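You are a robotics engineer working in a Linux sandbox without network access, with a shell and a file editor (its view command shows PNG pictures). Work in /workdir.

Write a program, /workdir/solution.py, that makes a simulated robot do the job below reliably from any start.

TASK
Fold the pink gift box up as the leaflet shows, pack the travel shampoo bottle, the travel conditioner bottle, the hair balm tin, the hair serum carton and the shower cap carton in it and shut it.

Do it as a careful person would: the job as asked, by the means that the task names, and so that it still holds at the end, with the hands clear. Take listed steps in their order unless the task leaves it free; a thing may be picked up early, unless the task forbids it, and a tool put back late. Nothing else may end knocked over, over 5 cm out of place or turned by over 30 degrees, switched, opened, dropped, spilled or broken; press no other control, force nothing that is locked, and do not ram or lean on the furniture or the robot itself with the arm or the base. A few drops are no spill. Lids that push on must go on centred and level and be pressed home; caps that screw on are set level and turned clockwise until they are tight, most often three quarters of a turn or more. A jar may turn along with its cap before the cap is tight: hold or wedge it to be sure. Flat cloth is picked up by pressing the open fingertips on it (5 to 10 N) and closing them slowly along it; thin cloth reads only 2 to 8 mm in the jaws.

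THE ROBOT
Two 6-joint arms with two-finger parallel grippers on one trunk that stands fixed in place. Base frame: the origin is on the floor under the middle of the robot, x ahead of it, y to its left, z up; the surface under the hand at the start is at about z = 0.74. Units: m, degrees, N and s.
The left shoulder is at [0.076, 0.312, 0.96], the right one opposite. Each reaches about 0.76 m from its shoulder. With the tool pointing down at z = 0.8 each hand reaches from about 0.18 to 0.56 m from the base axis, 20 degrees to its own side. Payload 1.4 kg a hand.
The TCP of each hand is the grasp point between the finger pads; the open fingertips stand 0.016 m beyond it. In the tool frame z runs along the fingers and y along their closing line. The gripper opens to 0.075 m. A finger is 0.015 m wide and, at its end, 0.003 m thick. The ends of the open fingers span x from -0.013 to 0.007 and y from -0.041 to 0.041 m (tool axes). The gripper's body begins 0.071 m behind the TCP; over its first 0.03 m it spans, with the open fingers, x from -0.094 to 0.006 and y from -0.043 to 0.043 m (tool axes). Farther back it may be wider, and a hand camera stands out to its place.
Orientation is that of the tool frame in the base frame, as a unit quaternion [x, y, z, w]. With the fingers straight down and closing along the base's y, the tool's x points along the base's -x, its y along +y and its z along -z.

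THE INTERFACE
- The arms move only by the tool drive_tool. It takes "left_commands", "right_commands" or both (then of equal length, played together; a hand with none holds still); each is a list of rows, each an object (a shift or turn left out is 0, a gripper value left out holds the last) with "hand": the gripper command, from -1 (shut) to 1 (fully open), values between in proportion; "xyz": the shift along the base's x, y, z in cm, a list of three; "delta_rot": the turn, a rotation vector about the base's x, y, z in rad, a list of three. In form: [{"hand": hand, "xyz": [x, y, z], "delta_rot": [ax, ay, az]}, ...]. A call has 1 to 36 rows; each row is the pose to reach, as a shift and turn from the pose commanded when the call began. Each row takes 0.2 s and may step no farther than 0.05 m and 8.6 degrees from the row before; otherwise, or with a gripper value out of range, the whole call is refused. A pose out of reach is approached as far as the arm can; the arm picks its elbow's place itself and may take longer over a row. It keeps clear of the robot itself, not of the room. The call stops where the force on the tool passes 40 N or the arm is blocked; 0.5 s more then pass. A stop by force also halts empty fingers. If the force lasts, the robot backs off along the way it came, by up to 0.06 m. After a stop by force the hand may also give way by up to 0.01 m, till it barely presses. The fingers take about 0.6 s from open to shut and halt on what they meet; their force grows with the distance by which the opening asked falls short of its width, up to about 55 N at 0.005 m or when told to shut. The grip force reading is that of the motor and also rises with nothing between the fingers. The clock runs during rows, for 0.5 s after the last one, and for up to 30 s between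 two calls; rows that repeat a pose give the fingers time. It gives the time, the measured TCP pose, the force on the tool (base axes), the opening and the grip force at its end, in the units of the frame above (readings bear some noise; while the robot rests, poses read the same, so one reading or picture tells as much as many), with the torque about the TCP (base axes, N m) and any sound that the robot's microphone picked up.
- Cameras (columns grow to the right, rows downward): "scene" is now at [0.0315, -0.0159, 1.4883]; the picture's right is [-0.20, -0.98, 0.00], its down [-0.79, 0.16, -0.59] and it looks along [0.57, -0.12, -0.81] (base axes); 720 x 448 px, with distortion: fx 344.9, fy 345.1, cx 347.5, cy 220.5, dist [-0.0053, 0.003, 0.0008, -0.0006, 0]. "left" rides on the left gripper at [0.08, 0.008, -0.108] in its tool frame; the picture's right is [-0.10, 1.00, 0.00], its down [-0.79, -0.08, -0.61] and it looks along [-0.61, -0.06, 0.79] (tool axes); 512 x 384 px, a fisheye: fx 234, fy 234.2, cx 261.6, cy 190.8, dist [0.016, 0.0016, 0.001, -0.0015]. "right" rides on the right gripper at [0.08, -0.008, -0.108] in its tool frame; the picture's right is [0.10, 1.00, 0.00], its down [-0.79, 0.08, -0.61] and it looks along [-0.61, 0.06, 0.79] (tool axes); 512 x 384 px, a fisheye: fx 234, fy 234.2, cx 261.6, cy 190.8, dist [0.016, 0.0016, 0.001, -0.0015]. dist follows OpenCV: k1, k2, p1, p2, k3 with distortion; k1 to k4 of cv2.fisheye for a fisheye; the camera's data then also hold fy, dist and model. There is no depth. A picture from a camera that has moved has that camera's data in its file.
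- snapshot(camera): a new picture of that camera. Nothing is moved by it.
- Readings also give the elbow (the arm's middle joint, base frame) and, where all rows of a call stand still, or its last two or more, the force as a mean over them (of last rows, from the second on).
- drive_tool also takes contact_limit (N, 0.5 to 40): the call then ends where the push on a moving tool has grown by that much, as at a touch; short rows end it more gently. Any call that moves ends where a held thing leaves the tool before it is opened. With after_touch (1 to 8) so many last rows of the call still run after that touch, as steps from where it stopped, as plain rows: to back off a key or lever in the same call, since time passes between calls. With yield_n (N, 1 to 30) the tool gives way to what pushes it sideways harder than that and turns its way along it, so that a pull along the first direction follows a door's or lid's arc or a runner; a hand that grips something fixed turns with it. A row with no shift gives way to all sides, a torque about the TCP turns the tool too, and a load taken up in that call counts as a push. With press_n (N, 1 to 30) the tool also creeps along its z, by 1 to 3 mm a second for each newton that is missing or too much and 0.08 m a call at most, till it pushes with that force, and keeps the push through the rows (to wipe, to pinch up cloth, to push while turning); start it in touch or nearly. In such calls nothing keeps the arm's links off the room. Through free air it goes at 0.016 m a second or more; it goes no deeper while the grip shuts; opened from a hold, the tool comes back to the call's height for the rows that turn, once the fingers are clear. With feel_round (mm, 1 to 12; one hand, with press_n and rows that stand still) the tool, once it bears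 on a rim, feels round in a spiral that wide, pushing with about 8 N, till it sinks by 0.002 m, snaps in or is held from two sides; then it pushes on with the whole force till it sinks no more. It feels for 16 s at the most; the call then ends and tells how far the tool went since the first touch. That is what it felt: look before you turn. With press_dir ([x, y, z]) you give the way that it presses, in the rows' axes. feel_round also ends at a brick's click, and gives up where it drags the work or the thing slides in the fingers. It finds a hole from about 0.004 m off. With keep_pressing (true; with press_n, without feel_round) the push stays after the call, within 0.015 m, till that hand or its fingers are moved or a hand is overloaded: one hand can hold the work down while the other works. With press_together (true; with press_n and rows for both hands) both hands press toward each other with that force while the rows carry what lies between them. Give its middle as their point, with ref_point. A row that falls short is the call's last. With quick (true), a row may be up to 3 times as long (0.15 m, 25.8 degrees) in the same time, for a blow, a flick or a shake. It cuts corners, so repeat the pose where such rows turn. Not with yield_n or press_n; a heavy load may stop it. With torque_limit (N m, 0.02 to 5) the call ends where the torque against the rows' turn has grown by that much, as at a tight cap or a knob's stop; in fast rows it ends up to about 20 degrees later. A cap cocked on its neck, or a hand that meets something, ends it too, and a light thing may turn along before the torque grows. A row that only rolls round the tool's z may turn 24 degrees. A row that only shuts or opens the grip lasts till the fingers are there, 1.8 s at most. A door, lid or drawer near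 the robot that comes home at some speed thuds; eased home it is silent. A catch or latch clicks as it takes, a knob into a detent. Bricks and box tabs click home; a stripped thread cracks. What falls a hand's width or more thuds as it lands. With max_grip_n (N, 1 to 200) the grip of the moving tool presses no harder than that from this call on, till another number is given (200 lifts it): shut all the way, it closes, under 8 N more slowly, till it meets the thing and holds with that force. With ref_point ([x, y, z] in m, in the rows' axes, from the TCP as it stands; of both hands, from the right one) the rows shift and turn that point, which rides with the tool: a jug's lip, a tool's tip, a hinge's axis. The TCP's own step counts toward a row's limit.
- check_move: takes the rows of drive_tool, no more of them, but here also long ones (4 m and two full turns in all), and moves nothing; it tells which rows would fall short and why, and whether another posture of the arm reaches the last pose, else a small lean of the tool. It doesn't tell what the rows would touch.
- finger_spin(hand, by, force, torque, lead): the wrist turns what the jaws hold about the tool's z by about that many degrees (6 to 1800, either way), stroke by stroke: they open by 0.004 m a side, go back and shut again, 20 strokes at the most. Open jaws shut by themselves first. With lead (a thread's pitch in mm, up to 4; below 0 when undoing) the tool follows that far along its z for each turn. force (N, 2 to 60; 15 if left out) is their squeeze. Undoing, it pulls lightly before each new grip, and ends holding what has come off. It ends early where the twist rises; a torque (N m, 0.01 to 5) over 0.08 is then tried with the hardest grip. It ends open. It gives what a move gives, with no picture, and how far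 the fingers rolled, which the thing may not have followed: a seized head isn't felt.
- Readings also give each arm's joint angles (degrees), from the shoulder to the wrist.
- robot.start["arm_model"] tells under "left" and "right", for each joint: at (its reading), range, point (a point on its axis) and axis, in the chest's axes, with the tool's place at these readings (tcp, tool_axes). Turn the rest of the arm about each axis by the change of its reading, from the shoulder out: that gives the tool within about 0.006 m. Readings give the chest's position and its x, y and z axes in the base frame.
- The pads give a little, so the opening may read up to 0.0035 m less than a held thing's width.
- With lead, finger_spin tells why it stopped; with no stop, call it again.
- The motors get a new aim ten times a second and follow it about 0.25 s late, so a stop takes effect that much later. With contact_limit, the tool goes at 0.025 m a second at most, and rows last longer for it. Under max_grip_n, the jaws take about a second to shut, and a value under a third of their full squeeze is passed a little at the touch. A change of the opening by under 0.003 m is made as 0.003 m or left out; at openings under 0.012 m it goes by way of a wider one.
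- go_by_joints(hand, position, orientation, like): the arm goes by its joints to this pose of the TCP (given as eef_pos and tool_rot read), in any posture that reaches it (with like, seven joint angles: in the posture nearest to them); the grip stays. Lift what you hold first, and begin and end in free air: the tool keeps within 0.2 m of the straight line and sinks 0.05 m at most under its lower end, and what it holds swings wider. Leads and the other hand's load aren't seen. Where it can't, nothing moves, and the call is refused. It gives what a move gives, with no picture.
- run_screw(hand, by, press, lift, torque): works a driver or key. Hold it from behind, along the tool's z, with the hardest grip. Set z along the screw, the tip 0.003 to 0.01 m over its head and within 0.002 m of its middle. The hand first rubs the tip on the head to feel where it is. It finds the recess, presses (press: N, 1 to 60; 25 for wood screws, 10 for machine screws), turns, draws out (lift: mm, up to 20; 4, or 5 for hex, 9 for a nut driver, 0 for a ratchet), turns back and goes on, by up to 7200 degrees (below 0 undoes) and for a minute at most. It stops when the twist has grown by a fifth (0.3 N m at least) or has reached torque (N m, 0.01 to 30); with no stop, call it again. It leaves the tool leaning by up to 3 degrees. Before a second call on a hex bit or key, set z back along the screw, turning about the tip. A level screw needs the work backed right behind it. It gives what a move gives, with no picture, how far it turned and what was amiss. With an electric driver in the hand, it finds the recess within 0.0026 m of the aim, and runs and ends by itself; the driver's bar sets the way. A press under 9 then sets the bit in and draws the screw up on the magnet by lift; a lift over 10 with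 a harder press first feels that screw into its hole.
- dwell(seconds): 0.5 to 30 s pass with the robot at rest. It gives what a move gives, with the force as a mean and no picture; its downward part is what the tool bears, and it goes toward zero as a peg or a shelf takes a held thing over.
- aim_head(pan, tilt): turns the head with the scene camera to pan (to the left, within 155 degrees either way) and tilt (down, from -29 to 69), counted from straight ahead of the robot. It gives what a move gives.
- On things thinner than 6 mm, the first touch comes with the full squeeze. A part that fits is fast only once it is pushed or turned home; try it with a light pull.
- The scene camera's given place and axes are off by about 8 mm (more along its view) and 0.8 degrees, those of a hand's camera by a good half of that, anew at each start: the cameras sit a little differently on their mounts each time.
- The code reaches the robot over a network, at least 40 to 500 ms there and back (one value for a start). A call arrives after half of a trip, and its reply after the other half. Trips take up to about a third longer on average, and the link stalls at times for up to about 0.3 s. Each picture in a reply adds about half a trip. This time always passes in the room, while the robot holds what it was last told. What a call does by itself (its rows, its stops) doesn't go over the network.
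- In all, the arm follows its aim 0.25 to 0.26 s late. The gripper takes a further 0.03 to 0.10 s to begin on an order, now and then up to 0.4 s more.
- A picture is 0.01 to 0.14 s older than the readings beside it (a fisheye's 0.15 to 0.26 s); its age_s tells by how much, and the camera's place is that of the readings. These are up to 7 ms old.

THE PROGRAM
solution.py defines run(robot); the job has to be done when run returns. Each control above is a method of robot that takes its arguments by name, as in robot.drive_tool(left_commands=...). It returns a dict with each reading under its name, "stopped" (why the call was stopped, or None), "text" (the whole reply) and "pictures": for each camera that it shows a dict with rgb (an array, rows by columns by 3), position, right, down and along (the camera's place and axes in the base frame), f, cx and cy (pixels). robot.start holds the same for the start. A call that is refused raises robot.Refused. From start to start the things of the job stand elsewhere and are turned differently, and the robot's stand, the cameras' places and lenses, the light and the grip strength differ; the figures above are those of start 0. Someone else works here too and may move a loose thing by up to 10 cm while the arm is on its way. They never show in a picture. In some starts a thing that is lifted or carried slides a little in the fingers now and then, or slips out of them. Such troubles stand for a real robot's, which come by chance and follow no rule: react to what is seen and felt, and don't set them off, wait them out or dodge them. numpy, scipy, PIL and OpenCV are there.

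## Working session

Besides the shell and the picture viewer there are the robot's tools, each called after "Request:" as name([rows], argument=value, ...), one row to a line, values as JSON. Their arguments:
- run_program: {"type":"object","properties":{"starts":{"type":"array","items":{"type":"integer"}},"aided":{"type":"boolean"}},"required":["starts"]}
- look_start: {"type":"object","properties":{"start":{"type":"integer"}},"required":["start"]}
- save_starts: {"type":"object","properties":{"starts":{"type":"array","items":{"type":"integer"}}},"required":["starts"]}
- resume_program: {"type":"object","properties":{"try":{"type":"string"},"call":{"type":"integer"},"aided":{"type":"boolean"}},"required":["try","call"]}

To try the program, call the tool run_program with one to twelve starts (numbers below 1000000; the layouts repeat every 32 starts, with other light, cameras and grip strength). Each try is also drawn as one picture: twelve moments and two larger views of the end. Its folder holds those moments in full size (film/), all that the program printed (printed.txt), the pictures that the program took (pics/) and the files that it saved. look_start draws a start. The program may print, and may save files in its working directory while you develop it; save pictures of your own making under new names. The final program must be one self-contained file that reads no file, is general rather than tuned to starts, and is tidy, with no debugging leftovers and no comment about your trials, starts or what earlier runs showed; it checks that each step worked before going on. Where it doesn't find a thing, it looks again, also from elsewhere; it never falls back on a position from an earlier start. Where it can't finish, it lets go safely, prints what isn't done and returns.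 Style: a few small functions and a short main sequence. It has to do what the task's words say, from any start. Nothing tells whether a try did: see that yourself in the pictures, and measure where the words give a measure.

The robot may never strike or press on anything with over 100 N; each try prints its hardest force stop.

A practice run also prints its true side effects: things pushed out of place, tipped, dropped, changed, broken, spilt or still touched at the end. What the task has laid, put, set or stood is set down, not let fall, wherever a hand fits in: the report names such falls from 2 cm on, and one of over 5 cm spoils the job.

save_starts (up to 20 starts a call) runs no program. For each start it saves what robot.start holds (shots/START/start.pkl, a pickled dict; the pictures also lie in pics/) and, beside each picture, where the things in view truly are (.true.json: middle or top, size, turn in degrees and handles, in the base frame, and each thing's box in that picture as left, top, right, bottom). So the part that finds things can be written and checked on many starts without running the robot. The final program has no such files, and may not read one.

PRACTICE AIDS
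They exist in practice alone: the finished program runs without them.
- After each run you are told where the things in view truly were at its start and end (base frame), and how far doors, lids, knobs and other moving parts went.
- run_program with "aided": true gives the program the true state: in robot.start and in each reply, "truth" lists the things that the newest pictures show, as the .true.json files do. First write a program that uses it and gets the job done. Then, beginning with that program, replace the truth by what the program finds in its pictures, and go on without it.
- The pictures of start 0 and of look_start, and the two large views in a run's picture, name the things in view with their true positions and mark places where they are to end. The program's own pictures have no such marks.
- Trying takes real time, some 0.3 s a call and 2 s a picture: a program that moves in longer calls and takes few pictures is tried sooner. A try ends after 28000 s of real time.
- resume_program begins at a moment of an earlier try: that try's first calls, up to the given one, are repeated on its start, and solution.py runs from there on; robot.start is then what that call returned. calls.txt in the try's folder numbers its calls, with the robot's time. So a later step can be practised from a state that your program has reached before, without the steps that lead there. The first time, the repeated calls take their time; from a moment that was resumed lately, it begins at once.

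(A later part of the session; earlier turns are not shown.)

```bash
cd /workdir && cat mot.py && cat body.py
```

```text
import pickle,re
TIP=np.array([0,0,0.016]); STIFF=np.array([80,80,80,10,10,10.]); TABLE=0.74
LOG=open('log.txt','w')
def log(*a): print(*a,file=LOG,flush=True)
np.set_printoptions(precision=4,suppress=True,linewidth=200)
SHORT={'right side':'RS','left side':'LS','right front ear':'RF','left front ear':'LF','right back ear':'RB','left back ear':'LB','front wall':'FW','wall top':'WT','inner wall':'IW','back wall':'BW','lid':'LID','right lid wing':'RW','left lid wing':'LW','lid flap':'FL'}
def T(az,lx=0,ly=0):
    "camera side toward az; top leaning toward +x by lx, +y by ly"
    return Rx(-ly)@Ry(lx)@tool([0,0,-1],[np.cos(np.radians(az)),np.sin(np.radians(az)),0])
def ang(A,B): return np.degrees(Rot.from_matrix(A@B.T).magnitude())
def W(p=None,R=None,g=None,F=(0,0,0),M=(0,0,0)): return dict(p=p,R=R,g=g,F=F,M=M)
class Bot:
    def __init__(s,robot,cal):
        s.th={h:np.array(cal[h]) for h in SIDE}; s.robot=robot; s.r=robot.start; s.T={}; s.note(s.r); s.aim={}; s.cmd={}
        s.o=np.zeros(3); s.B=np.eye(3); s.fold={}; s.last={}; s.moved=SIDE; s.touch=()
        for h in SIDE: s.sync(h)
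        if STATE and type(robot).__name__!='Mock': s.__dict__.update(pickle.loads(STATE))
    def keep(s):
        if type(s.robot).__name__!='Mock':
            with open('state.pkl','ab') as f: pickle.dump((s.r['time'],pickle.dumps({k:getattr(s,k) for k in('aim','cmd','o','B','fold','last')})),f)
    def sync(s,h):
        s.aim[h]=(*s.world(h),np.zeros(6)); s.cmd[h]=s.read(h)
    def note(s,r):
        s.r={**s.r,**r}
        for l in r.get('text','').split('\n'):
            if re.search('sound|heard|click|microph|thud',l): log('SOUND',l)
        for t in r.get('truth',[]): s.T[t['name'].replace('pink gift box','box').replace('box ','')]=t
        return r
    def read(s,h): return np.array(s.r[h+'_eef_pos']),Rot.from_quat(s.r[h+'_tool_rot']).as_matrix()
    def world(s,h):
        p,R=true_pose(h,ik(h,*s.read(h)),s.th[h]); return p+R@TIP,R
    def pose(s,h):
        p,R=s.world(h); return s.B.T@(p-s.o),s.B.T@R
    def nom(s,h,p,R,w=np.zeros(6)):
        q=nominal_q(h,np.asarray(p)-R@TIP,R,s.th[h])
        if q is not None and w.any(): q=q+np.degrees(jac(h,q).T@w/STIFF)
        if q is None or np.any(q<LIM[:,0]) or np.any(q>LIM[:,1]): raise ValueError(f'out of reach {h} {p} {q}')
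        return fk(h,q)
    def angles(s):
        cur={t['name'].replace('pink gift box','box').replace('box ',''):t for t in s.r.get('truth',[])}
        return {v:cur[k]['now'] for k,v in SHORT.items() if k in cur}
    def state(s,tag='',hands=None):
        hands=hands or s.moved
        b=s.T['box']
        log(tag,'|',np.round((np.array(b['centre'])-s.o)@s.B*1000).astype(int),b['yaw'],b['tilt'] or '',' '.join(f"{k}{v:.0f}" for k,v in s.angles().items() if abs(v-s.last.get(k,0))>1.9 and not s.last.update({k:v})),'|',' '.join(f"{h[0]}{np.round(s.B.T@(s.world(h)[0]-s.aim[h][0])*1000).astype(int)} a{ang(s.world(h)[1],s.aim[h][1]):.0f} F{np.round(-s.B.T@s.r[h+'_contact_force']).astype(int)} o{s.r[h+'_opening']*1000:.0f}" for h in hands))
    def jump(s,h,p,R):
        p=s.o+s.B@p; R=s.B@R; n=s.nom(h,p,R); s.note(s.robot.go_by_joints(hand=h,position=list(n[0]),orientation=list(Rot.from_matrix(n[1]).as_quat()))); s.aim[h]=(p,R,np.zeros(6)); s.cmd[h]=n; s.keep()
    def snap(s,c): return s.note(s.robot.snapshot(camera=c))['pictures'][c]
    def rows(s,ends,step,turn):
        "commanded poses from the present aims to ends"
        k=1
        for h,e in ends.items():
            a=s.aim[h]; n0,n1=s.nom(h,*a),s.nom(h,*e)
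            k=max(k,np.linalg.norm(e[0]-a[0])/step,np.linalg.norm(n1[0]-n0[0])/min(.044,2*step),ang(e[1],a[1])/turn,ang(n0[1],n1[1])/8)
        mix=lambda a,e,t:(a[0]+(e[0]-a[0])*t,Rot.from_rotvec(Rot.from_matrix(e[1]@a[1].T).as_rotvec()*t).as_matrix()@a[1],a[2]+(e[2]-a[2])*t)
        for k in range(int(np.ceil(k-1e-6)),60):
            mid={h:[mix(s.aim[h],e,t) for t in np.arange(k+1)/k] for h,e in ends.items()}; new={h:[s.nom(h,*a) for a in mid[h]] for h in ends}
            if all(np.linalg.norm(u[0]-v[0])<.046 and ang(u[1],v[1])<8.2 for h in new for u,v in zip(new[h],new[h][1:])): return [{h:(new[h][i],mid[h][i]) for h in ends} for i in range(1,k+1)]
        raise ValueError('jump in path')
    def move(s,step=0.04,turn=8,hold=0,opts={},**paths):
        s.moved=list(paths); legs=[]; last=dict(s.aim)
        for i in range(max(len(v) for v in paths.values())):
            ws={h:v[min(i,len(v)-1)] for h,v in paths.items()}
            for h,w in ws.items(): last[h]=(last[h][0] if w['p'] is None else s.o+s.B@w['p'],last[h][1] if w['R'] is None else s.B@w['R'],np.r_[s.B@w['F'],s.B@w['M']])
            legs.append(({h:last[h] for h in paths},{h:w['g'] for h,w in ws.items()}))
        for _ in range(4):
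            rows=[]
            for i,(ends,g) in enumerate(legs): rows+=[(r,g,i) for r in s.rows(ends,step,turn)]; s.aim.update(ends)
            at=s.play(rows+rows[-1:]*hold,opts)
            if at is None: s.keep(); return True
            for h in SIDE: s.sync(h)
            log('STOP',s.r['stopped'][:70])
            if 'left the tool' not in s.r['stopped']: break
            legs=[({**last,**ends},g) for ends,g in legs[at:]]
        s.keep(); return False
    def play(s,rows,opts):
        for a in range(0,len(rows),36):
            args={}
            for h in rows[0][0]:
                p0,R0=s.cmd[h]; args[h+'_commands']=[]
                for r,g,i in rows[a:a+36]:
                    n=r[h][0]; row={'xyz':list(100*(n[0]-p0)),'delta_rot':list(Rot.from_matrix(n[1]@R0.T).as_rotvec())}
                    if g.get(h) is not None: row['hand']=float(np.clip(g[h]/0.0375-1,-1,1))
                    if type(s.robot).__name__=='Mock': s.robot.check(s,h,*r[h][1][:2],g.get(h))
                    args[h+'_commands'].append(row)
                s.cmd[h]=n
            s.note(s.robot.drive_tool(**args,**opts))
            if 'short' in s.r['text']: raise ValueError([l for l in s.r['text'].split('\n') if 'short' in l])
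            if s.r['stopped']:
                m=re.search(r'row (\d+)',s.r['stopped']); return rows[min(a+int(m[1])-1 if m else a+35,len(rows)-1)][2]
    def boxframe(s):
        b=s.T['box']; s.B=Rz(b['yaw']-180); s.o=np.array([*b['centre'][:2],TABLE])
V=lambda *a:np.array(a,float)
V=lambda *a:np.array(a,float)
sind=lambda a:np.sin(np.radians(a)); cosd=lambda a:np.cos(np.radians(a))
X=.0915; L=.0495; E=X+L; A=2*X+L
OTHER={'left':'right','right':'left'}
def pad(s,lean,x,y,z,f=0,fz=0,press=0,g=.075,k=0,m=0):
    "outer pad (m above its tip) at |x|,y,z; f push inward, fz lift; press = inner tip's push down"
    R=T(90,s*lean); ax=R[:,1]*np.sign(R[0,1]*s); F=V(-s*f,f*k,fz); N=V(0,0,-press); r=ax*g/2-R[:,2]*m
    return W(V(s*x,y,z)-r,R,g,F+N,np.cross(r,F)+np.cross(-ax*g/2,N))
GRIP={1:(-.055,90,-15),-1:(-.06,270,-20)}
def grip(s,F=(0,0,0),up=0,g=0,pitch=0):
    "jaws on a side wall near its back end"
    y,az,ly=GRIP[s]; Q=Rx(pitch); c=V(0,-.0866,0); return W(c+Q@(V(s*X,y,.004+up)-c),Q@T(az,0,ly),g,F)
def take(b,s):
    b.touch=('LS','RS','LB','RB','base')
    b.move(right=[grip(s,up=.07,g=.045),grip(s,up=.008,g=.045),grip(s,up=.002,g=.045),grip(s,(0,0,-3),g=.045),grip(s,(0,0,-3)),W(F=(0,0,-3)),W(F=(0,0,-3)),grip(s,(0,0,-18))],step=.03); b.state('taken'); b.touch=()
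def leave(b,s): b.move(right=[grip(s),grip(s,g=.04),W(),grip(s,up=.075,g=.04)]); b.state('left')
def lost(b,h,tol=.025): return type(b.robot).__name__!='Mock' and np.linalg.norm(b.world(h)[0]-b.aim[h][0])>tol
def raise_side(b,h,s,y,k,held,m,over=149):
    o=OTHER[h]; P=lambda lean,x,z,*a,**kw:pad(s,lean,x,y,z,*a,k=k,**kw)
    edge=lambda t,lean,f,press=0,g=.075:P(lean,X+L*cosd(t),L*sind(t)-.001-.003*(t>40),f,0,press,m=m,g=g)
    b.move(**{o:[held(8)],h:[edge(25,-3,8,2),edge(38,-12,9,3)]},turn=4); b.state('tilt'); more=0
    for t,lean,f in((52,-12,8.5),(66,-8,8),(80,-3,7),(95,0,6)):
        b.move(**{o:[held(f+more)],h:[edge(t,lean,f+more,g=.075-(t-52)/1800)]},step=.008)
        lag=s*(b.pose(h)[0]-b.B.T@(b.aim[h][0]-b.o))[0]*(type(b.robot).__name__!='Mock'); b.state(f'edge {t} f{f+more:.1f}'); more=np.clip(more+120*lag,-2,4)
    if lost(b,h,.03): raise RuntimeError('slipped')
    def on(t,f): return P(0,X+r*cosd(t)+.0014*sind(t),.0014+r*sind(t)-.0014*cosd(t),f*sind(t),f*cosd(t),g=.05)
    def where():
        p,R=b.pose(h); p=p+R[:,1]*np.sign(R[0,1]*s)*b.r[h+'_opening']/2; d=V(s*p[0]-X,p[2]-.0014)
        return np.degrees(np.arctan2(d[1],d[0])),np.linalg.norm(d)
    f=6+more; a,q=where(); r=np.clip(q-.004,.024,.035)
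    for t in(110,128,over,over,over):
        b.move(**{o:[held(f*sind(t))],h:[on(t,f)]},step=.008,hold=8*(t==over)); a,q=where(); b.state(f'over {t} f{f:.1f} at {a:.0f} r{q*1000:.0f}')
        f=np.clip(f+1.7*(t<over)+(.09 if t<over else .3)*(t-a),3,14)
    b.move(**{o:[held(2),held(0)],h:[on(130,.5*f),on(110,.2*f),on(90,0),P(0,X+.018,.04,g=.05),P(0,X+.018,.075,g=.05)]},step=.015); b.state('free')
    b.fold['RS' if s<0 else 'LS']=85
def far(b,top=45,push=8,y=-.05,yh=.05):
    hold=V(-.125,yh,.003); k=(yh-y)/.266
    P=lambda x,z,*a,lean=5,g=.06,m=0:pad(1,lean,x,y,z,*a,k=k,g=g,m=m)
    held=lambda f:W(hold,F=(f/2,-f*k/2,-23))
    arc=lambda t,up:P(A*cosd(t)-X,A*sind(t),push*cosd(t)+sind(t),cosd(t)-push*sind(t)+up,lean=5-t/2.7)
    b.move(left=[W(hold+[0,0,.04],T(90,0,5),0),W(hold+[0,0,.008]),W(),W(hold,F=(0,0,-4)),held(0)],right=[P(E+.008,.04),P(E+.008,.008),P(E+.008,.003),P(E+.008,0,0,-3)],step=.03); b.state('down')
    for i in range(4):
        b.move(left=[held(0),held(push)],right=[P(E,0,3,-3),P(E,0,push,-3)],step=.006)
        b.move(left=[held(push*.7)],right=[arc(t,2.5) for t in np.linspace(0,top,7)[1:]],hold=5); b.state('up')
        if not lost(b,'right'):
            b.move(left=[held(push)],right=[arc(t,0) for t in np.linspace(top,12,5)[1:]]); b.state('back')
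            if not lost(b,'right'): break
        p=b.pose('right')[0]
        b.move(left=[held(0)],right=[P(p[0]+.06,p[2]+.02,lean=-5),P(E+.015,.06),P(E+.012,.008),P(E+.01,.003),P(E+.008,0,0,-3)]); b.state('again')
    b.move(left=[held(0)],right=[P(A*cosd(12)-X,A*sind(12),lean=2),P(E+.012,.045,lean=4,g=.075),P(E+.012,.02,lean=7,g=.075),P(E+.01,.006,lean=7,g=.075)],step=.015); b.state('under')
    b.move(left=[held(0),held(7)],right=[P(E-.002,.008,3,lean=7,g=.075),P(E-.002,.008,7,lean=7,g=.075)],step=.006); b.state('push')
    raise_side(b,'right',1,y,k,held,.015)
    b.move(left=[W(hold),W(hold+[0,0,.03])],step=.008); b.state('released')
def near(b,y=.04,k=-.3):
    held=lambda f:grip(1,(-f/2,-f*k/2,-20)); P=lambda *a:pad(-1,2,a[0],y,*a[1:],k=k)
    take(b,1); b.move(left=[P(E+.01,.035),P(E+.01,.02),P(E+.01,.01),P(E+.01,.003),P(E+.01,0,0,-3)],step=.03); b.state('down')
    b.move(right=[held(0),held(8)],left=[P(E-.002,.001,3,-2),P(E-.002,.001,8,-2)],step=.006); b.state('push')
    raise_side(b,'left',-1,y,k,held,.013)
def earpt(s,e,t,R,f=0,gap=0,up=0,r=.04,z=.024):
    d=V(-s*sind(t),e*cosd(t),0); n=V(s*cosd(t),e*sind(t),0)
    C=np.array([(x,y*w,-h) for h,w,xs in((0,.003,(.006,-.006)),(.02,.0066,(.006,-.0236))) for x in xs for y in(1,-1)])@R.T
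    c=C[np.argsort(C@n)[:3]].mean(0)
    return W(V(s*(X+.002),e*.0833,z+up)+d*(r-c@d)+n*(.0014+gap-(C@n).min()),R,0,-n*f)
def ear(b,h,s,e,R,over=152):
    P=lambda t,*a,**k:earpt(s,e,t,R,*a,**k); name=('R' if s<0 else 'L')+('F' if e>0 else 'B'); b.touch=(name,)
    b.move(**{h:[P(0,gap=.02,up=.05),P(0,gap=.02)]})
    f=lambda t:.8+t/120
    b.move(**{h:[P(t,f(t)) for t in(0,25,50,75,100,120,135)]},step=.02); b.state('ear 135'); more=0
    for i in range(3):
        b.move(**{h:[P(over,f(over)+more)]},hold=6); n=V(s*cosd(over),e*sind(over),0)
        lag=(b.pose(h)[0]-P(over)['p'])@n; b.state(f'lag {lag*1000:.0f}'); more=np.clip(more+120*lag,-1.5,3)
    b.move(**{h:[P(135,1),P(115),P(95),P(75),P(70,gap=.005,up=.05)]},step=.02); b.fold[name]=90; b.touch=(); b.state('ear free')
def front_ears(b):
    b.move(left=[W(V(-.06,.14,.09),T(90)),W(V(-.02,.14,.09),T(225,-27,22))])
    ear(b,'left',1,1,T(225,-27,22)); leave(b,1); b.move(right=[W(V(0,-.07,.1),T(180,0,-20))]); take(b,-1)
    ear(b,'left',-1,1,T(235,8,18))
def chain(tf,tt,r):
    "point on the inner wall's outer face, and the way into that face"
    u=lambda t:V(0,cosd(t),sind(t)); n=u(tf+tt+90)
    return V(0,.0867,.0014)+.049*u(tf)+.0068*u(tf+tt/2)+r*u(tf+tt)-.0014*n,n
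def lead(p,lean,g,F,m=0):
    R=T(180,0,lean); ax=R[:,1]*np.sign(R[1,1]); r=-ax*(g/2+(.003+.19*m if m else 0))-R[:,2]*m
    return W(p-r,R,g,F,np.cross(r,F))
def front(b,m=.017):
    b.touch=('FW','WT','IW')
    b.move(right=[grip(-1),grip(-1,pitch=7,up=.003)],left=[W(V(0,.15,.09),T(180,0,22)),W(V(0,.21,.06)),W(V(0,.21,.012))],step=.025); b.state('pitched')
    edge=lambda tf,tt,F:lead(chain(tf,tt,.0465)[0],22,0,V(0,*F),m)
    b.move(left=[edge(13,4,(-2,0)),edge(13,4,(-3,0))],step=.008); b.state('push')
    b.move(left=[edge(13,6,(-3,1))],right=[grip(-1),grip(-1,(0,2,-18))]); b.state('level')
    b.move(left=[edge(30,20,(-3,1)),edge(50,30,(-3,0))],step=.012); b.state('edge')
    b.move(left=[lead(chain(70,36,.03)[0],22,0,V(0,-3,-1))],step=.01); b.state('70')
def front2(b):
    for tf,tt,r,lean,g,F in((88,45,.03,22,.04,(-2.5,-3)),(90,72,.03,22,.06,(-1.5,-5.5)),(90,100,.032,22,.06,(-1,-6)),(90,130,.035,18,.044,(-1,-7)),(90,150,.037,8,.034,(-2,-8)),(90,155,.04,0,.028,(-3,-8))):
        b.move(left=[lead(chain(tf,tt,r)[0],lean,g,V(0,*F))],step=.01); b.state(f'{tf} {tt}')
    b.move(left=[W(V(0,.0833,.016),g=0,F=(0,-3,0))],hold=3); b.state('shut')
    p=V(0,.0833,.02); b.move(left=[W(p),W(p,g=.03),W(),W(p+[0,0,.05])]); b.state('open')
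    p=V(0,.081,.052); b.move(left=[W(p+[0,0,.02],T(120,0,-2),0),W(p+[0,0,.006]),W(p,F=(0,0,-3))],step=.02); b.state('on')
    b.move(left=[W(p,F=(0,0,-16))]); b.state('pressed')
    b.move(left=[W(p),W(p+[0,0,.04],T(180),.04)]); b.state('off')
    leave(b,-1); b.touch=(); b.fold.update(FW=90,WT=90,IW=90)
def handle(F=(0,0,0),up=0,g=0,pitch=0):
    "left jaws on the front wall"
    Q=Rx(-pitch); c=V(0,.0881,0); return W(c+Q@(V(-.03,.0833,.018+up)-c),Q@T(180),g,F)
def take_front(b):
    b.touch=('FW','WT','IW','LF','RF')
    b.move(left=[handle(up=.06,g=.04),handle(g=.04),handle(),W(),W(),handle((0,0,-12))],step=.03); b.state('front held'); b.touch=()
def back_ears(b):
    ear(b,'right',-1,-1,T(125,5,0)); b.move(right=[W(V(0,-.12,.1),T(115,0,-10))]); ear(b,'right',1,-1,T(110,0,-10))
def lidpt(tb,tl,r):
    u=lambda t:V(0,-cosd(t),sind(t)); n=u(tb+tl+90)
    return V(0,-.0866,.0014)+.049*u(tb)+r*u(tb+tl)-.0014*n,n,u(tb+tl)
def shove(tb,tl,lean,f=0,along=0,m=0,r=.167,gap=0,x=-.02):
    "closed fingers behind the lid"
    p,n,u=lidpt(tb,tl,r); R=T(180,0,lean); ax=R[:,1]*np.sign(R[1,1]); F=n*f-u*along; d=ax*(.003+.22*m)-R[:,2]*m
    return W(p+[x,0,0]-n*gap-d,R,0,F,np.cross(d,F))
def raise_lid(b,m=.035):
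    b.touch=('FL','LID')
    b.move(left=[handle(),handle(pitch=12,up=.002)],right=[W(V(0,-.2,.12),T(180,0,-30)),W(V(-.02,-.36,.1),T(180,0,-35)),W(V(-.02,-.36,.012))]); b.state('pitched')
    edge=lambda tb,tl,*a:shove(tb,tl,-35,*a,m=m,r=.2024)
    b.move(right=[edge(7,4,0,1.5),edge(7,4,0,2.5)],step=.012); b.state('push')
    b.move(left=[handle(),handle((0,-1,-12))],right=[edge(7,4,.5,2.5)]); b.state('level')
    b.move(right=[edge(25,15,.7,2),edge(42,28,.8,1.5)],step=.025); b.state('edge')
    b.move(right=[shove(60,43,-25,1,.5),shove(75,56,-15,1)],step=.025); b.state('face')
    b.move(right=[shove(90,68,-5,1.2),shove(90,76,0,1.3)],step=.025,hold=15); b.state('over')
    b.move(right=[shove(88,66,-5),shove(75,56,-15),shove(60,45,-20),shove(45,33,-20),shove(42,30,-20,r=.23)]); b.state('upright'); b.touch=(); b.fold.update(BW=50,LID=40)
def run(robot):
    b=Bot(robot,CAL[0]); b.snap('scene'); b.fold.update(LS=90,RS=90,LF=90,RF=90,FW=90,WT=90,IW=90); b.boxframe()
    b.move(left=[W(V(0,.083,.09),T(180))],right=[W(V(-.09,-.1,.1),T(200,0,-10)),W(V(-.09,-.1,.1),T(125,5,0))])
    take_front(b); back_ears(b); b.snap('scene'); raise_lid(b); b.snap('scene'); b.snap('left'); b.state()
```

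```bash
cd /workdir && cat kin.py boxm.py mk show dry drymod.py
```

```text
import numpy as np
from scipy.spatial.transform import Rotation as Rot
SIDE={'left':1,'right':-1}
LIM=np.array([[-148,173],[-88,118],[14,175],[-88,88],[2,178],[-118,118]],float)
def Rx(a):
    c,s=np.cos(np.radians(a)),np.sin(np.radians(a)); return np.array([[1,0,0],[0,c,-s],[0,s,c]])
def Ry(a):
    c,s=np.cos(np.radians(a)),np.sin(np.radians(a)); return np.array([[c,0,s],[0,1,0],[-s,0,c]])
def Rz(a):
    c,s=np.cos(np.radians(a)),np.sin(np.radians(a)); return np.array([[c,-s,0],[s,c,0],[0,0,1]])
def Rv(v): return Rot.from_rotvec(v,degrees=True).as_matrix()
def fk(hand,q,links=False):
    s=SIDE[hand]; q=np.asarray(q,float)
    if len(q)==7: q=np.delete(q,2)
    H=Rz(-s*q[0])
    sh=np.array([0.06,0.3*s,0.96])+H[:,0]*0.02
    el=sh+H@Ry(q[1])[:,2]*0.264
    w=el+H@Ry(q[1]+q[2]-13.76)[:,2]*0.2523
    C=H@Ry(q[1]+q[2]+q[3]); p6=w+C[:,2]*0.074
    R=C@Rx(-s*(q[4]-90))@Rz(-s*q[5]); p=p6+R@[0.044,0,0.1662]
    return (p,R,[sh,el,w,p6]) if links else (p,R)
def ik(hand,p,R):
    s=SIDE[hand]; d=np.asarray(p)-R@[0.044,0,0.1662]-[0.06,0.3*s,0.96]
    h=np.degrees(np.arctan2(d[1],d[0])); M=Rz(-h)@R
    c,w,r=np.degrees([np.arctan2(M[0,2],M[2,2]),-np.arcsin(np.clip(M[1,2],-1,1)),np.arctan2(M[1,0],M[1,1])]); c%=360
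    x=np.hypot(d[0],d[1])-0.02-0.074*np.sin(np.radians(c)); z=d[2]-0.074*np.cos(np.radians(c))
    k=(x*x+z*z-0.264**2-0.2523**2)/(2*0.264*0.2523)
    if abs(k)>1: return None
    e=np.arccos(k); a=np.degrees(np.arctan2(x,z)-np.arctan2(0.2523*np.sin(e),0.264+0.2523*k)); b=np.degrees(e)+13.76
    return np.array([-s*h,a,b,c-a-b,90-s*w,-s*r])
def margin(hand,p,R):
    q=ik(hand,p,R)
    return -99 if q is None else float(np.min(np.minimum(q-LIM[:,0],LIM[:,1]-q)))
def tool(z,x):
    z=np.asarray(z,float); z=z/np.linalg.norm(z); x=np.asarray(x,float); x=x-z*(x@z); x/=np.linalg.norm(x)
    return np.stack([x,np.cross(z,x),z],1)
def skew(h,q,th):
    p,R,(sh,el,w,p6)=fk(h,q,True); H=Rz(-SIDE[h]*q[0]); g=p6+R[:,2]*0.08
    r=lambda a,b:(a-b)@H[:,0]
    t=np.array([0,(r(el,sh)*17+r(w,sh)*21+r(g,sh)*10)-9,r(w,el)*21+r(g,el)*10-4.7,r(g,w)*10,np.cross(g-p6,[0,0,-7])@(H@Ry(q[1]+q[2]+q[3]))[:,0]*-SIDE[h],0])
    return th[:6]+t*np.r_[0,th[12:16],0]
def true_pose(h,q,th):
    p,R=fk(h,q+skew(h,q,th)); o=np.array([.06,.3*SIDE[h],.96]); Q=Rv(th[6:9])
    return o+Q@(p-o)+th[9:12]/1000,Q@R
def nominal_q(h,p,R,th):
    o=np.array([.06,.3*SIDE[h],.96]); Q=Rv(th[6:9]); q=ik(h,o+Q.T@(p-o-th[9:12]/1000),Q.T@R)
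    return None if q is None else q-skew(h,q-th[:6],th)
def jac(h,q):
    p,R=fk(h,q); p=p+R[:,2]*0.016; J=[]
    for i in range(6):
        a,A=fk(h,q+np.eye(6)[i]*0.01); J.append(np.r_[a+A[:,2]*0.016-p,Rot.from_matrix(A@R.T).as_rotvec()]/np.radians(0.01))
    return np.array(J).T
def rect(x0,x1,y0,y1): return [(x0,y0),(x1,y0),(x1,y1),(x0,y1)]
def mirror(P): return P+[(-x,y) for x,y in P[::-1]]
PANELS={'base':(None,None,None,rect(-.0915,.0915,-.0866,.0867)),
 'FW':('base',(0,.0867),(0,1),rect(-.0915,.0915,.0867,.1357)),
 'WT':('FW',(0,.1357),(0,1),rect(-.088,.088,.1357,.1425)),
 'IW':('WT',(0,.1425),(0,1),rect(-.087,.087,.1425,.189)),
 'BW':('base',(0,-.0866),(0,-1),rect(-.0915,.0915,-.1356,-.0866)),
 'LID':('BW',(0,-.1356),(0,-1),rect(-.0873,.0873,-.2985,-.1356)),
 'FL':('LID',(0,-.2985),(0,-1),mirror([(.081,-.2985),(.07,-.338)]))}
for s,n in((-1,'R'),(1,'L')):
    flip=lambda P:[(s*x,y) for x,y in P]
    PANELS[n+'S']=('base',(s*.0915,0),(s,0),flip(rect(.0915,.141,-.0833,.0833)))
    PANELS[n+'F']=(n+'S',(0,.0833),(0,1),flip([(.0945,.0833),(.139,.0833),(.139,.125),(.13,.142),(.0945,.142)]))
    PANELS[n+'B']=(n+'S',(0,-.0833),(0,-1),flip([(.0945,-.0833),(.139,-.0833),(.139,-.121),(.128,-.138),(.0945,-.138)]))
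    PANELS[n+'W']=('LID',(s*.0873,0),(s,0),flip([(.0873,-.141),(.105,-.15),(.119,-.166),(.128,-.186),(.128,-.274),(.0873,-.287)]))
def frames(fold):
    "rotation and shift that take each panel from the flat blank to its folded place"
    out={'base':(np.eye(3),np.array([0,0,.0014]))}
    for n,(parent,at,way,_) in list(PANELS.items())[1:]:
        Q=Rv(np.cross([*way,0],[0,0,1])*fold.get(n,0)); R,t=out[parent]; at=np.array([*at,0]); out[n]=(R@Q,t+R@(at-Q@at))
    return out
#!/usr/bin/env python3
"""./mk [run call]: build solution.py (with the Bot's state at that call of that run)"""
import sys,pickle,glob,py_compile
st=None
if len(sys.argv)>2:
    run=glob.glob('runs/'+sys.argv[1]+'*')[0]; t=float(open(run+'/calls.txt').read().split('\n')[int(sys.argv[2])-1].split()[1]); S=[]
    with open(run+'/state.pkl','rb') as f:
        try:
            while 1: S.append(pickle.load(f))
        except EOFError: pass
    k=[x for x in S if x[0]<=t+.06][-1]; st=k[1]; print('state at',k[0],'for',t)
src=''.join(open(f+'.py').read() for f in('kin','boxm','caldata','mot','body'))+f'STATE={st!r}\n'+'''_run=run
def run(robot):
    try: _run(robot)
    except Exception as e:
        import traceback; print(repr(e),[f.lineno for f in traceback.extract_tb(e.__traceback__)])
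'''
open('solution.py','w').write(src); py_compile.compile('solution.py',doraise=True)
#!/usr/bin/env python3
import sys,re,argparse
from sheet import *
p=argparse.ArgumentParser(); p.add_argument('-r'); p.add_argument('-c'); p.add_argument('-w',type=int,default=480); p.add_argument('-n',type=int,default=4); p.add_argument('-p',default=''); p.add_argument('-q',action='store_true'); p.add_argument('-s',default=':'); p.add_argument('-x')
a=p.parse_args(); run='runs/'+a.r if a.r else last()
if not a.q:
    t=open(run+'/log.txt').read()
    if a.x=='l': t=re.sub(r'l\[.*?o[\d.]+ ','',t)
    if a.x=='r': t=re.sub(r'r\[.*?o[\d.]+ ','',t)
    print(re.sub(r' +',' ',t))
f=eval(f'pics(run,a.p)[{a.s}]')
if f: sheet(f,cols=a.n,w=a.w,rot=True,crop=eval(a.c) if a.c else None); print(len(f),'pics')
#!/usr/bin/env python3
from drymod import *
m=Mock(*map(float,sys.argv[1:4])); runpy.run_path('solution.py')['run'](m); print('time %.0f'%m.t,'calls',m.n)
#!/usr/bin/env python3
"""kinematic dry run of solution.py: ./dry x y yaw(mine)"""
import sys,os,numpy as np,runpy,traceback
from kin import *
exec(open('/workdir/boxm.py').read())
import cv2
from scipy.spatial import cKDTree
def fill(P,d=.004):
    P=np.array(P); g=np.stack(np.meshgrid(*[np.linspace(P[:,i].min(),P[:,i].max(),int(np.ptp(P[:,i])/d)+2) for i in(0,1)]),-1).reshape(-1,2)
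    g=g[[cv2.pointPolygonTest(np.float32(P*1000),tuple(map(float,p*1000)),True)>-.5 for p in g]]; return np.c_[g,np.zeros(len(g))]
FILL={n:fill(v[3]) for n,v in PANELS.items()}; _tree={}
def boxtree(fold):
    key=tuple(sorted(fold.items()))
    if key not in _tree:
        F=frames(fold); _tree[key]=(cKDTree(np.concatenate([FILL[n]@F[n][0].T+F[n][1] for n in F])),np.concatenate([[n]*len(FILL[n]) for n in F]))
    return _tree[key]
def handpts(g):
    P=[];N=[]
    for s in(1,-1):
        for h in np.arange(.016,.086,.005):
            for x in(-.0063-.867*h,-.003-.43*h,.006): P+=[(x,s*g/2,h),(x,s*(g/2+np.interp(h,[0,.02,.04,.07],[.003,.0066,.0137,.025])),h)]; N+=['blade']*2
    for x in np.linspace(-.094,.006,11):
        for y in np.linspace(-.055,.055,11): P.append((x,y,.087)); N.append('body')
    for x in(.06,.08,.1):
        for y in(-.02,0,.02): P.append((x,y,.11+(x-.06)*.4)); N.append('cam')
    P=np.array(P); P[:,2]=.016-P[:,2]; return P,np.array(N)
def boxgap(p,R,g,fold):
    "p = fingertip in box frame"
    P,N=handpts(g); P=p+(P-[0,0,.016])@R.T; t,M=boxtree(fold); d,j=t.query(P); out=[]
    for k in('blade','body','cam'):
        m=N==k; i=d[m].argmin(); out.append(min((d[m][i],k+'/'+M[j[m][i]]),(P[m,2].min(),k+'/table')))
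    return out
def shape(h,p,R,g):
    q=ik(h,p,R); p,R,(sh,el,w,p6)=fk(h,q,True); t=lambda x,y,hh:p+R@[x,y,.016-hh]
    caps=[(sh,el,.045,'upper'),(el,w,.062,'fore'),(w,p6,.068,'wrist'),(p6,t(-.044,0,.125),.035,'motor'),
      (t(-.075,-.035,.1),t(-.075,.035,.1),.02,'body'),(t(-.014,-.035,.1),t(-.014,.035,.1),.02,'body'),(t(-.044,-.035,.1),t(-.044,.035,.1),.02,'body'),(t(-.02,0,.14),t(.08,0,.13),.012,'stalk'),(t(.08,0,.124),t(.09,0,.135),.022,'cam')]
    for s in(1,-1): caps+=[(t(0,s*(g/2+.003),.003),t(-.006,s*(g/2+.01),.08),.006,'finger'),(t(0,s*(g/2+.003),.003),t(-.075,s*(g/2+.01),.08),.006,'finger')]
    P=np.concatenate([np.linspace(a,b,9) for a,b,r,n in caps]); return P,np.repeat([c[2] for c in caps],9),np.repeat([c[3] for c in caps],9),q
class Mock:
    class Refused(Exception): pass
    def __init__(s,x,y,yaw):
        s.p={'left':np.array([.244,.48,1.]),'right':np.array([.3,-.3,1.])}; s.R={h:tool([0,0,-1],[-1,0,0]) for h in SIDE}; s.g={h:.075 for h in SIDE}; s.t=0; s.n=0; s.hits={}; s.gg=dict(s.g)
        s.box=dict(name='pink gift box',centre=[x,y,.741],yaw=yaw+180,tilt=0); s.start=s.rd()
    def rd(s):
        r=dict(time=s.t,stopped=None,text='',truth=[s.box],pictures={c:None for c in('left','right','scene')})
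        for h in SIDE: r.update({h+'_eef_pos':s.p[h].copy(),h+'_tool_rot':Rot.from_matrix(s.R[h]).as_quat(),h+'_opening':s.g[h],h+'_contact_force':[0,0,0.],h+'_torque':[0,0,0.],h+'_grasp_force':0})
        return r
    def gap(s):
        a,b=[shape(h,s.p[h],s.R[h],s.g[h]) for h in SIDE]; D=np.linalg.norm(a[0][:,None]-b[0],axis=2)-a[1][:,None]-b[1]; i,j=np.unravel_index(D.argmin(),D.shape)
        plat=min(np.min((np.hypot(np.maximum(k[0][:,0]-.19,0),np.maximum(k[0][:,2]-.89,0))-np.where(k[2]=='wrist',.04,k[1]))[27:]) for k in(a,b))
        return D.min(),a[2][i]+'/'+b[2][j],min(np.min(np.minimum(k[3]-LIM[:,0],LIM[:,1]-k[3])) for k in(a,b)),plat
    def check(s,b,h,p,R,g):
        if g is not None: s.gg[h]=g
        for (d,n),lim in zip(boxgap(b.B.T@(p-b.o),b.B.T@R,s.gg[h],b.fold),(.004,.015,.02)):
            if d<lim and n.split('/')[1] not in b.touch and not(s.gg[h]<.006 and d>.0004 and n[:5]=='blade' and n[6:] in('LS','RS','FW','IW','WT')): s.hits[h[0]+' '+n]=min(s.hits.get(h[0]+' '+n,9),round(d*1000))
    def report(s,G,what):
        if s.hits: print(s.n+1,'line',[f.lineno for f in traceback.extract_stack() if f.filename=='solution.py'][2:-1],s.hits); s.hits={}
        s.n+=1; g=min(G); m=min(x[2] for x in G); pl=min(x[3] for x in G)
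        if g[0]<.015 or m<6 or pl<.01: print(s.n,what,'line',[f.lineno for f in traceback.extract_stack() if f.filename=='solution.py'][2:-1],f'gap {g[0]*1000:.0f} {g[1]} joint {m:.0f} platform {pl*1000:.0f}')
    def drive_tool(s,**k):
        p0,R0=dict(s.p),dict(s.R); G=[]; hs=[h for h in SIDE if h+'_commands' in k]
        for i in range(len(k[hs[0]+'_commands'])):
            for h in hs:
                r=k[h+'_commands'][i]; s.p[h]=p0[h]+np.array(r['xyz'])/100; s.R[h]=Rot.from_rotvec(r['delta_rot']).as_matrix()@R0[h]
                if 'hand' in r: s.g[h]=(r['hand']+1)*.0375
            G.append(s.gap()); s.t+=.2
        s.t+=.6; s.report(G,'drive'); return s.rd()
    def go_by_joints(s,hand,position,orientation,**k):
        s.p[hand]=np.array(position); s.R[hand]=Rot.from_quat(orientation).as_matrix(); s.t+=2; s.report([s.gap()],'jump'); return s.rd()
    def snapshot(s,camera): return s.rd()
    def aim_head(s,**k): return s.rd()
    def dwell(s,seconds): return s.rd()
if __name__=='__main__':
    m=Mock(*map(float,sys.argv[1:4])); runpy.run_path('solution.py')['run'](m); print('time',m.t,'calls',m.n)
```

```bash
cd /workdir && ls start0/pics runs/050_start0 runs/050_start0/pics runs/050_start0/film tmp | head -100; cat start0/pics/000_scene.true.json 2>/dev/null | head -c 600; ls shots/0
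```

```text
runs/050_start0:
calls.txt
film
film.png
log.txt
pics
printed.txt
solution.py
state.pkl

runs/050_start0/film:
00_130s.png
01_130s.png
02_131s.png
03_131s.png
04_139s.png
05_139s.png
06_148s.png
07_148s.png
08_150s.png
09_150s.png
10_151s.png
11_151s.png

runs/050_start0/pics:
095_scene.json
095_scene.png
111_left.json
111_left.png
113_scene.json
113_scene.png
114_left.json
114_left.png

start0/pics:
000_left.json
000_left.png
000_right.json
000_right.png
000_scene.json
000_scene.png

tmp:
a.png
b.png
fits.pkl
o1.py
sheet0.png
sheet1.png
pics
start.pkl
```

View /workdir/start0/pics/000_scene.png

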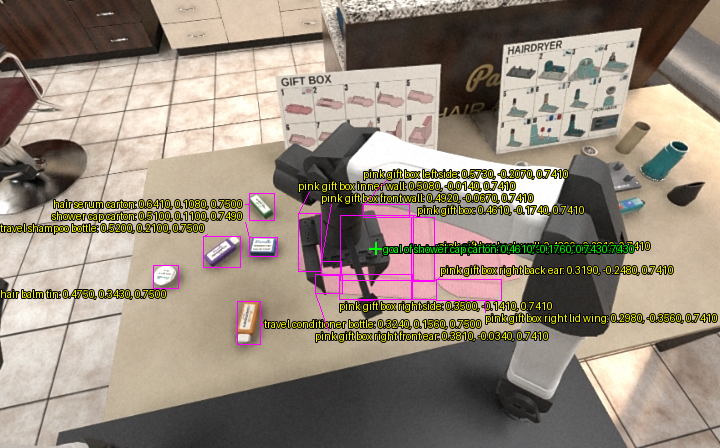

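```bash
cd /workdir && cat sheet.py cam.py && ./show -r 050_start0 -n 2 -w 600
```

```text
import sys,glob
from PIL import Image, ImageDraw
def sheet(files,out='tmp/a.png',cols=3,w=640,crop=None,rot=False):
    ims=[]
    for f in files:
        im=Image.open(f).convert('RGB')
        if rot and 'scene' not in f and 'film' not in f: im=im.rotate(180)
        if crop: im=im.crop(crop)
        im=im.resize((w,int(w*im.height/im.width)),Image.LANCZOS)
        ImageDraw.Draw(im).text((3,3),f.split('/')[-1],fill=(255,255,0)); ims.append(im)
    h=max(i.height for i in ims); S=Image.new('RGB',(w*min(cols,len(ims)),h*((len(ims)+cols-1)//cols)))
    for k,i in enumerate(ims): S.paste(i,(w*(k%cols),h*(k//cols)))
    S.save(out)
def last(): return sorted(glob.glob('runs/*'),key=lambda s:int(s.split('/')[1].split('_')[0]))[-1]
def pics(run=None,pat=''): return [f for f in sorted(glob.glob((run or last())+'/pics/*.png')) if pat in f and '/000_' not in f]
import numpy as np, json, cv2
from PIL import Image
def load(p):
    d=json.load(open(p[:-4]+'.json'))
    d={k:(np.array(v) if isinstance(v,list) else v) for k,v in d.items()}
    d['rgb']=np.array(Image.open(p).convert('RGB')); return d
def project(c,P):
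    P=np.asarray(P,float)-c['position']
    x,y,z=P@c['right'],P@c['down'],P@c['along']; k=c['dist']
    if c['model']=='fisheye':
        r=np.hypot(x,y)+1e-12; t=np.arctan2(r,z)
        s=t*(1+k[0]*t**2+k[1]*t**4+k[2]*t**6+k[3]*t**8)/r
        u,v=x*s,y*s
    else:
        x,y=x/z,y/z; r2=x*x+y*y; s=1+k[0]*r2+k[1]*r2**2+k[4]*r2**3
        u=x*s+2*k[2]*x*y+k[3]*(r2+2*x*x); v=y*s+k[2]*(r2+2*y*y)+2*k[3]*x*y
    return np.stack([u*c['f']+c['cx'],v*c['fy']+c['cy']],-1)
def rectify(c,o,ex,ey,w,h,res):
    u,v=np.meshgrid(np.arange(int(w/res))*res,np.arange(int(h/res))*res)
    P=np.asarray(o)+u[...,None]*np.asarray(ex)+v[...,None]*np.asarray(ey)
    m=project(c,P).astype(np.float32)
    return cv2.remap(c['rgb'],m[...,0],m[...,1],cv2.INTER_CUBIC)
88 45 | [ 0 -3 1] 174.0 RF98 FW91 WT14 IW12 | l[-1 2 4] a0 F[ 1 -3 -4] o40
90 72 | [ 0 -4 1] 173.0 RF104 LF98 WT45 IW14 | l[ 0 -2 3] a1 F[ 2 -2 -6] o60
90 100 | [ 0 -4 1] 173.0 LS85 WT65 IW20 | l[ 0 -2 4] a1 F[ 0 -1 -6] o60
90 130 | [ 0 -3 1] 173.0 LS90 RF95 LF94 WT95 | l[ 1 -7 3] a2 F[ 0 1 -4] o44
90 150 | [ 0 -3 1] 173.0 RF91 LF91 WT97 IW42 | l[ 1 -9 0] a2 F[ 2 -3 -6] o35
90 155 | [ 0 -3 1] 173.0 IW58 | l[ 1 -7 -4] a1 F[ 3 -3 -5] o26
shut | [ 0 -4 2] 173.0 WT72 IW108 | l[ 1 -7 1] a2 F[-2 -1 1] o9
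open | [ 0 -3 1] 174.0 WT76 IW103 | l[-2 -2 -1] a0 F[ 3 -1 0] o30
on | [ 0 -3 1] 174.0 WT80 IW99 | l[0 0 1] a0 F[-3 2 -3] o0
SOUND heard: click, click
press 8 | [ 0 -3 1] 174.0 | l[ 0 -1 -1] a0 F[-1 0 -7] o0
press 15 | [ 0 -3 1] 174.0 | l[ 0 1 -2] a0 F[ 1 -1 -12] o0
press 22 | [ 0 -3 1] 174.0 | l[ 1 1 -3] a0 F[ 2 0 -20] o0
off | [ 0 -3 1] 174.0 | l[-1 -4 4] a1 F[ 4 -2 0] o40
left | [ 6 -2 1] 173.0 | r[-2 0 2] a1 F[-1 -1 1] o40
 | [ 6 -2 1] 173.0 | r[-2 0 2] a1 F[-1 -1 1] o40
taken

4 pics
```

View /workdir/tmp/a.png

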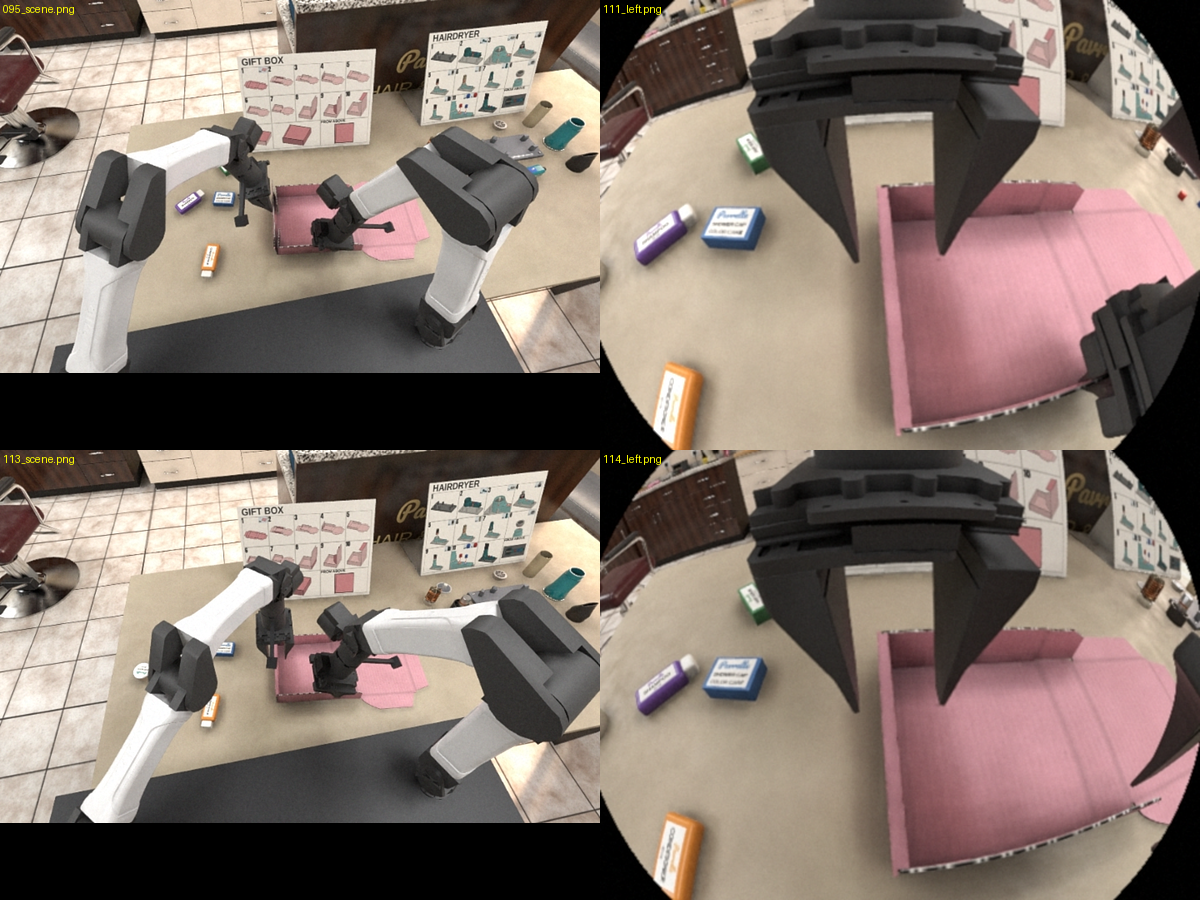

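```bash
cd /workdir && sed -i 's/b.move(left=\[W(V(0,.083,.09),T(180))\],right/b.move(left=[handle(up=.06,g=.04)],right/' body.py && ./mk 050 85 && ./dry .398 -.119 -7; cat opt.py | head -50
```

```text
state at 150.4 for 150.4
11 drive line [275, 235, 143] gap 3 wrist/cam joint 29 platform 80
12 drive line [275, 237, 143] gap -1 wrist/cam joint 29 platform 80
13 drive line [275, 237, 143] gap -1 wrist/cam joint 29 platform 80
14 drive line [275, 237, 143] gap -1 wrist/cam joint 29 platform 80
15 drive line [275, 239, 143] gap 4 wrist/cam joint 29 platform 80
16 line [285, 143] {'l blade/RF': 1}
18 line [288, 143] {'l blade/RF': 1}
20 drive line [290, 143] gap -2 wrist/body joint 18 platform 79
21 drive line [291, 143] gap -96 wrist/wrist joint 24 platform 79
22 drive line [292, 143] gap -77 wrist/body joint 2 platform 79
time 52 calls 22
"""best(hand, pts[(p,F)], box, others) -> orientation (az,lx,ly) with best margins; box=(x,y,yaw)"""
from search import *
from drymod import boxgap
def shp(h,box,p,R,g=0,F=None):
    B=Rz(box[2]); return sh(h,np.array([box[0],box[1],.74])+B@np.array(p,float),B@R,g,None if F is None else B@np.array(F,float))
def score(h,box,pts,R,others=(),g=0):
    r=[shp(h,box,p,R,g,F) for p,F in pts]
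    if not all(r): return None
    return min(k[1] for k in r),min(k[2] for k in r)*1000,min([gap(k[0],o[0])*1000 for k in r for o in others]+[200])
def best(h,box,pts,others=(),AZ=range(0,360,15),LX=range(-40,41,10),LY=range(-40,41,10),n=3,g=0,pen=.02,fold=None):
    out=[]
    for a in itertools.product(AZ,LX,LY):
        s=score(h,box,pts,T(*a),others,g)
        if s:
            c=np.min([[k[0]*1000 for k in boxgap(np.array(p,float),T(*a),g,fold)] for p,F in pts],0) if fold else [99]*3; s=(*s,*c)
            out.append((min(s[0]/12,s[1]/35,s[2]/30,c[0]/6,c[1]/18,c[2]/25,1.3)-pen*np.hypot(a[1],a[2]),a,np.round(s)))
    out.sort(key=lambda t:-t[0])
    for o in out[:n]: print(h,o[1],'joint/plat/gap/blade/body/cam',o[2])
    if not out: print(h,'none')
```

```bash
cd /workdir
cat search.py tmp/o1.py
```

```text
from drymod import *
import itertools
STIFF=np.array([80,80,80,10,10,10.])
def T(az,lx=0,ly=0): return Rx(-ly)@Ry(lx)@tool([0,0,-1],[np.cos(np.radians(az)),np.sin(np.radians(az)),0])
def sh(h,p,R,g,F=None):
    q=ik(h,p-R[:,2]*.016,R)
    if q is None: return None
    if F is not None: q=q+np.degrees(jac(h,q).T@np.r_[F,0,0,0]/STIFF)
    m=min(np.min(np.minimum(q-LIM[:,0],LIM[:,1]-q)),(q[2]-14)/2)
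    if m<0: return None
    k=shape(h,*fk(h,q),g); return k,m,np.min((np.hypot(np.maximum(k[0][:,0]-.19,0),np.maximum(k[0][:,2]-.89,0))-k[1])[27:])
def gap(a,b): return (np.linalg.norm(a[0][:,None]-b[0],axis=2)-a[1][:,None]-b[1]).min()
if __name__=='__main__':
  out=[]
  for xc,yc,yaw,sl,dy in itertools.product((.35,.37,.39),(-.15,-.1,-.05,0),(-30,-20,-10,0,10,20,30),(-1,1),(0,.02)):
    if sl*yaw<0: continue
    B=Rz(yaw); o=np.array([xc,yc,.74]); K={}
    for h,s,y in(('left',sl,dy),('right',-sl,-dy)):
        for az in(90,270):
            R=T(az,6*s); r=[sh(h,o+B@[s*(u-.0375),y,z],B@R,.075,None if f==0 else B@[-s*f,0,0]) for u,z,f in((.15,.05,0),(.141,0,10),(.112,.045,3))]
            if all(r): K[h,az]=r
    for a in(90,270):
        for c in(90,270):
            if('left',a) in K and ('right',c) in K:
                l,r=K['left',a],K['right',c]
                out.append((min(gap(u[0],v[0]) for u,v in zip(l,r))*1000,min(k[1] for k in l+r),min(k[2] for k in l+r)*1000,xc,yc,yaw,sl,dy,a,c))
  out.sort(key=lambda t:-min(t[0]/3,t[1],t[2]/2))
  for t in out[:25]: print('gap %.0f joint %.0f plat %.0f'%t[:3],t[3:])
  print()
  for t in [t for t in out if abs(t[5])<=10][:8]: print('gap %.0f joint %.0f plat %.0f'%t[:3],t[3:])
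import sys; sys.path.insert(0,'.')
from opt import *
import solution as S
box=(.393,-.115,-5)
def ears(h,s,e,ot,fold,AZ=range(0,360,15),box=box):
    out=[]
    for a in itertools.product(AZ,range(-30,31,10),range(-30,31,10)):
        R=T(*a); ws=[S.earpt(s,e,t,R,2) for t in(0,50,100,155)]+[S.earpt(s,e,0,R,0,.02,.04)]
        sc=score(h,box,[(w['p'],w['F']) for w in ws],R,ot)
        if sc:
            c=np.min([[k[0]*1000 for k in boxgap(w['p'],R,0,{**fold,('R' if s<0 else 'L')+('F' if e>0 else 'B'):t+40 if t<100 else 180})] for w,t in zip(ws,(0,50,100,155))],0)
            wedge=max(0,max((R[:,0]@np.array([s*np.cos(np.radians(t)),e*np.sin(np.radians(t)),0])) for t in(100,150)))
            out.append((min(sc[0]/16,sc[1]/35,sc[2]/30,c[0]/5,1.3)-.008*np.hypot(a[1],a[2])-.2*wedge,a,np.round([*sc,*c,wedge*10])))
    out.sort(key=lambda t:-t[0]); print(h,s,e)
    for o in out[:4]: print('  ',o[1],o[2])
if __name__=='__main__':
  w=S.grip(1); ears('left',1,1,[shp('right',box,w['p'],w['R'],0,(0,0,-20))],{'LS':88,'RS':85})
```

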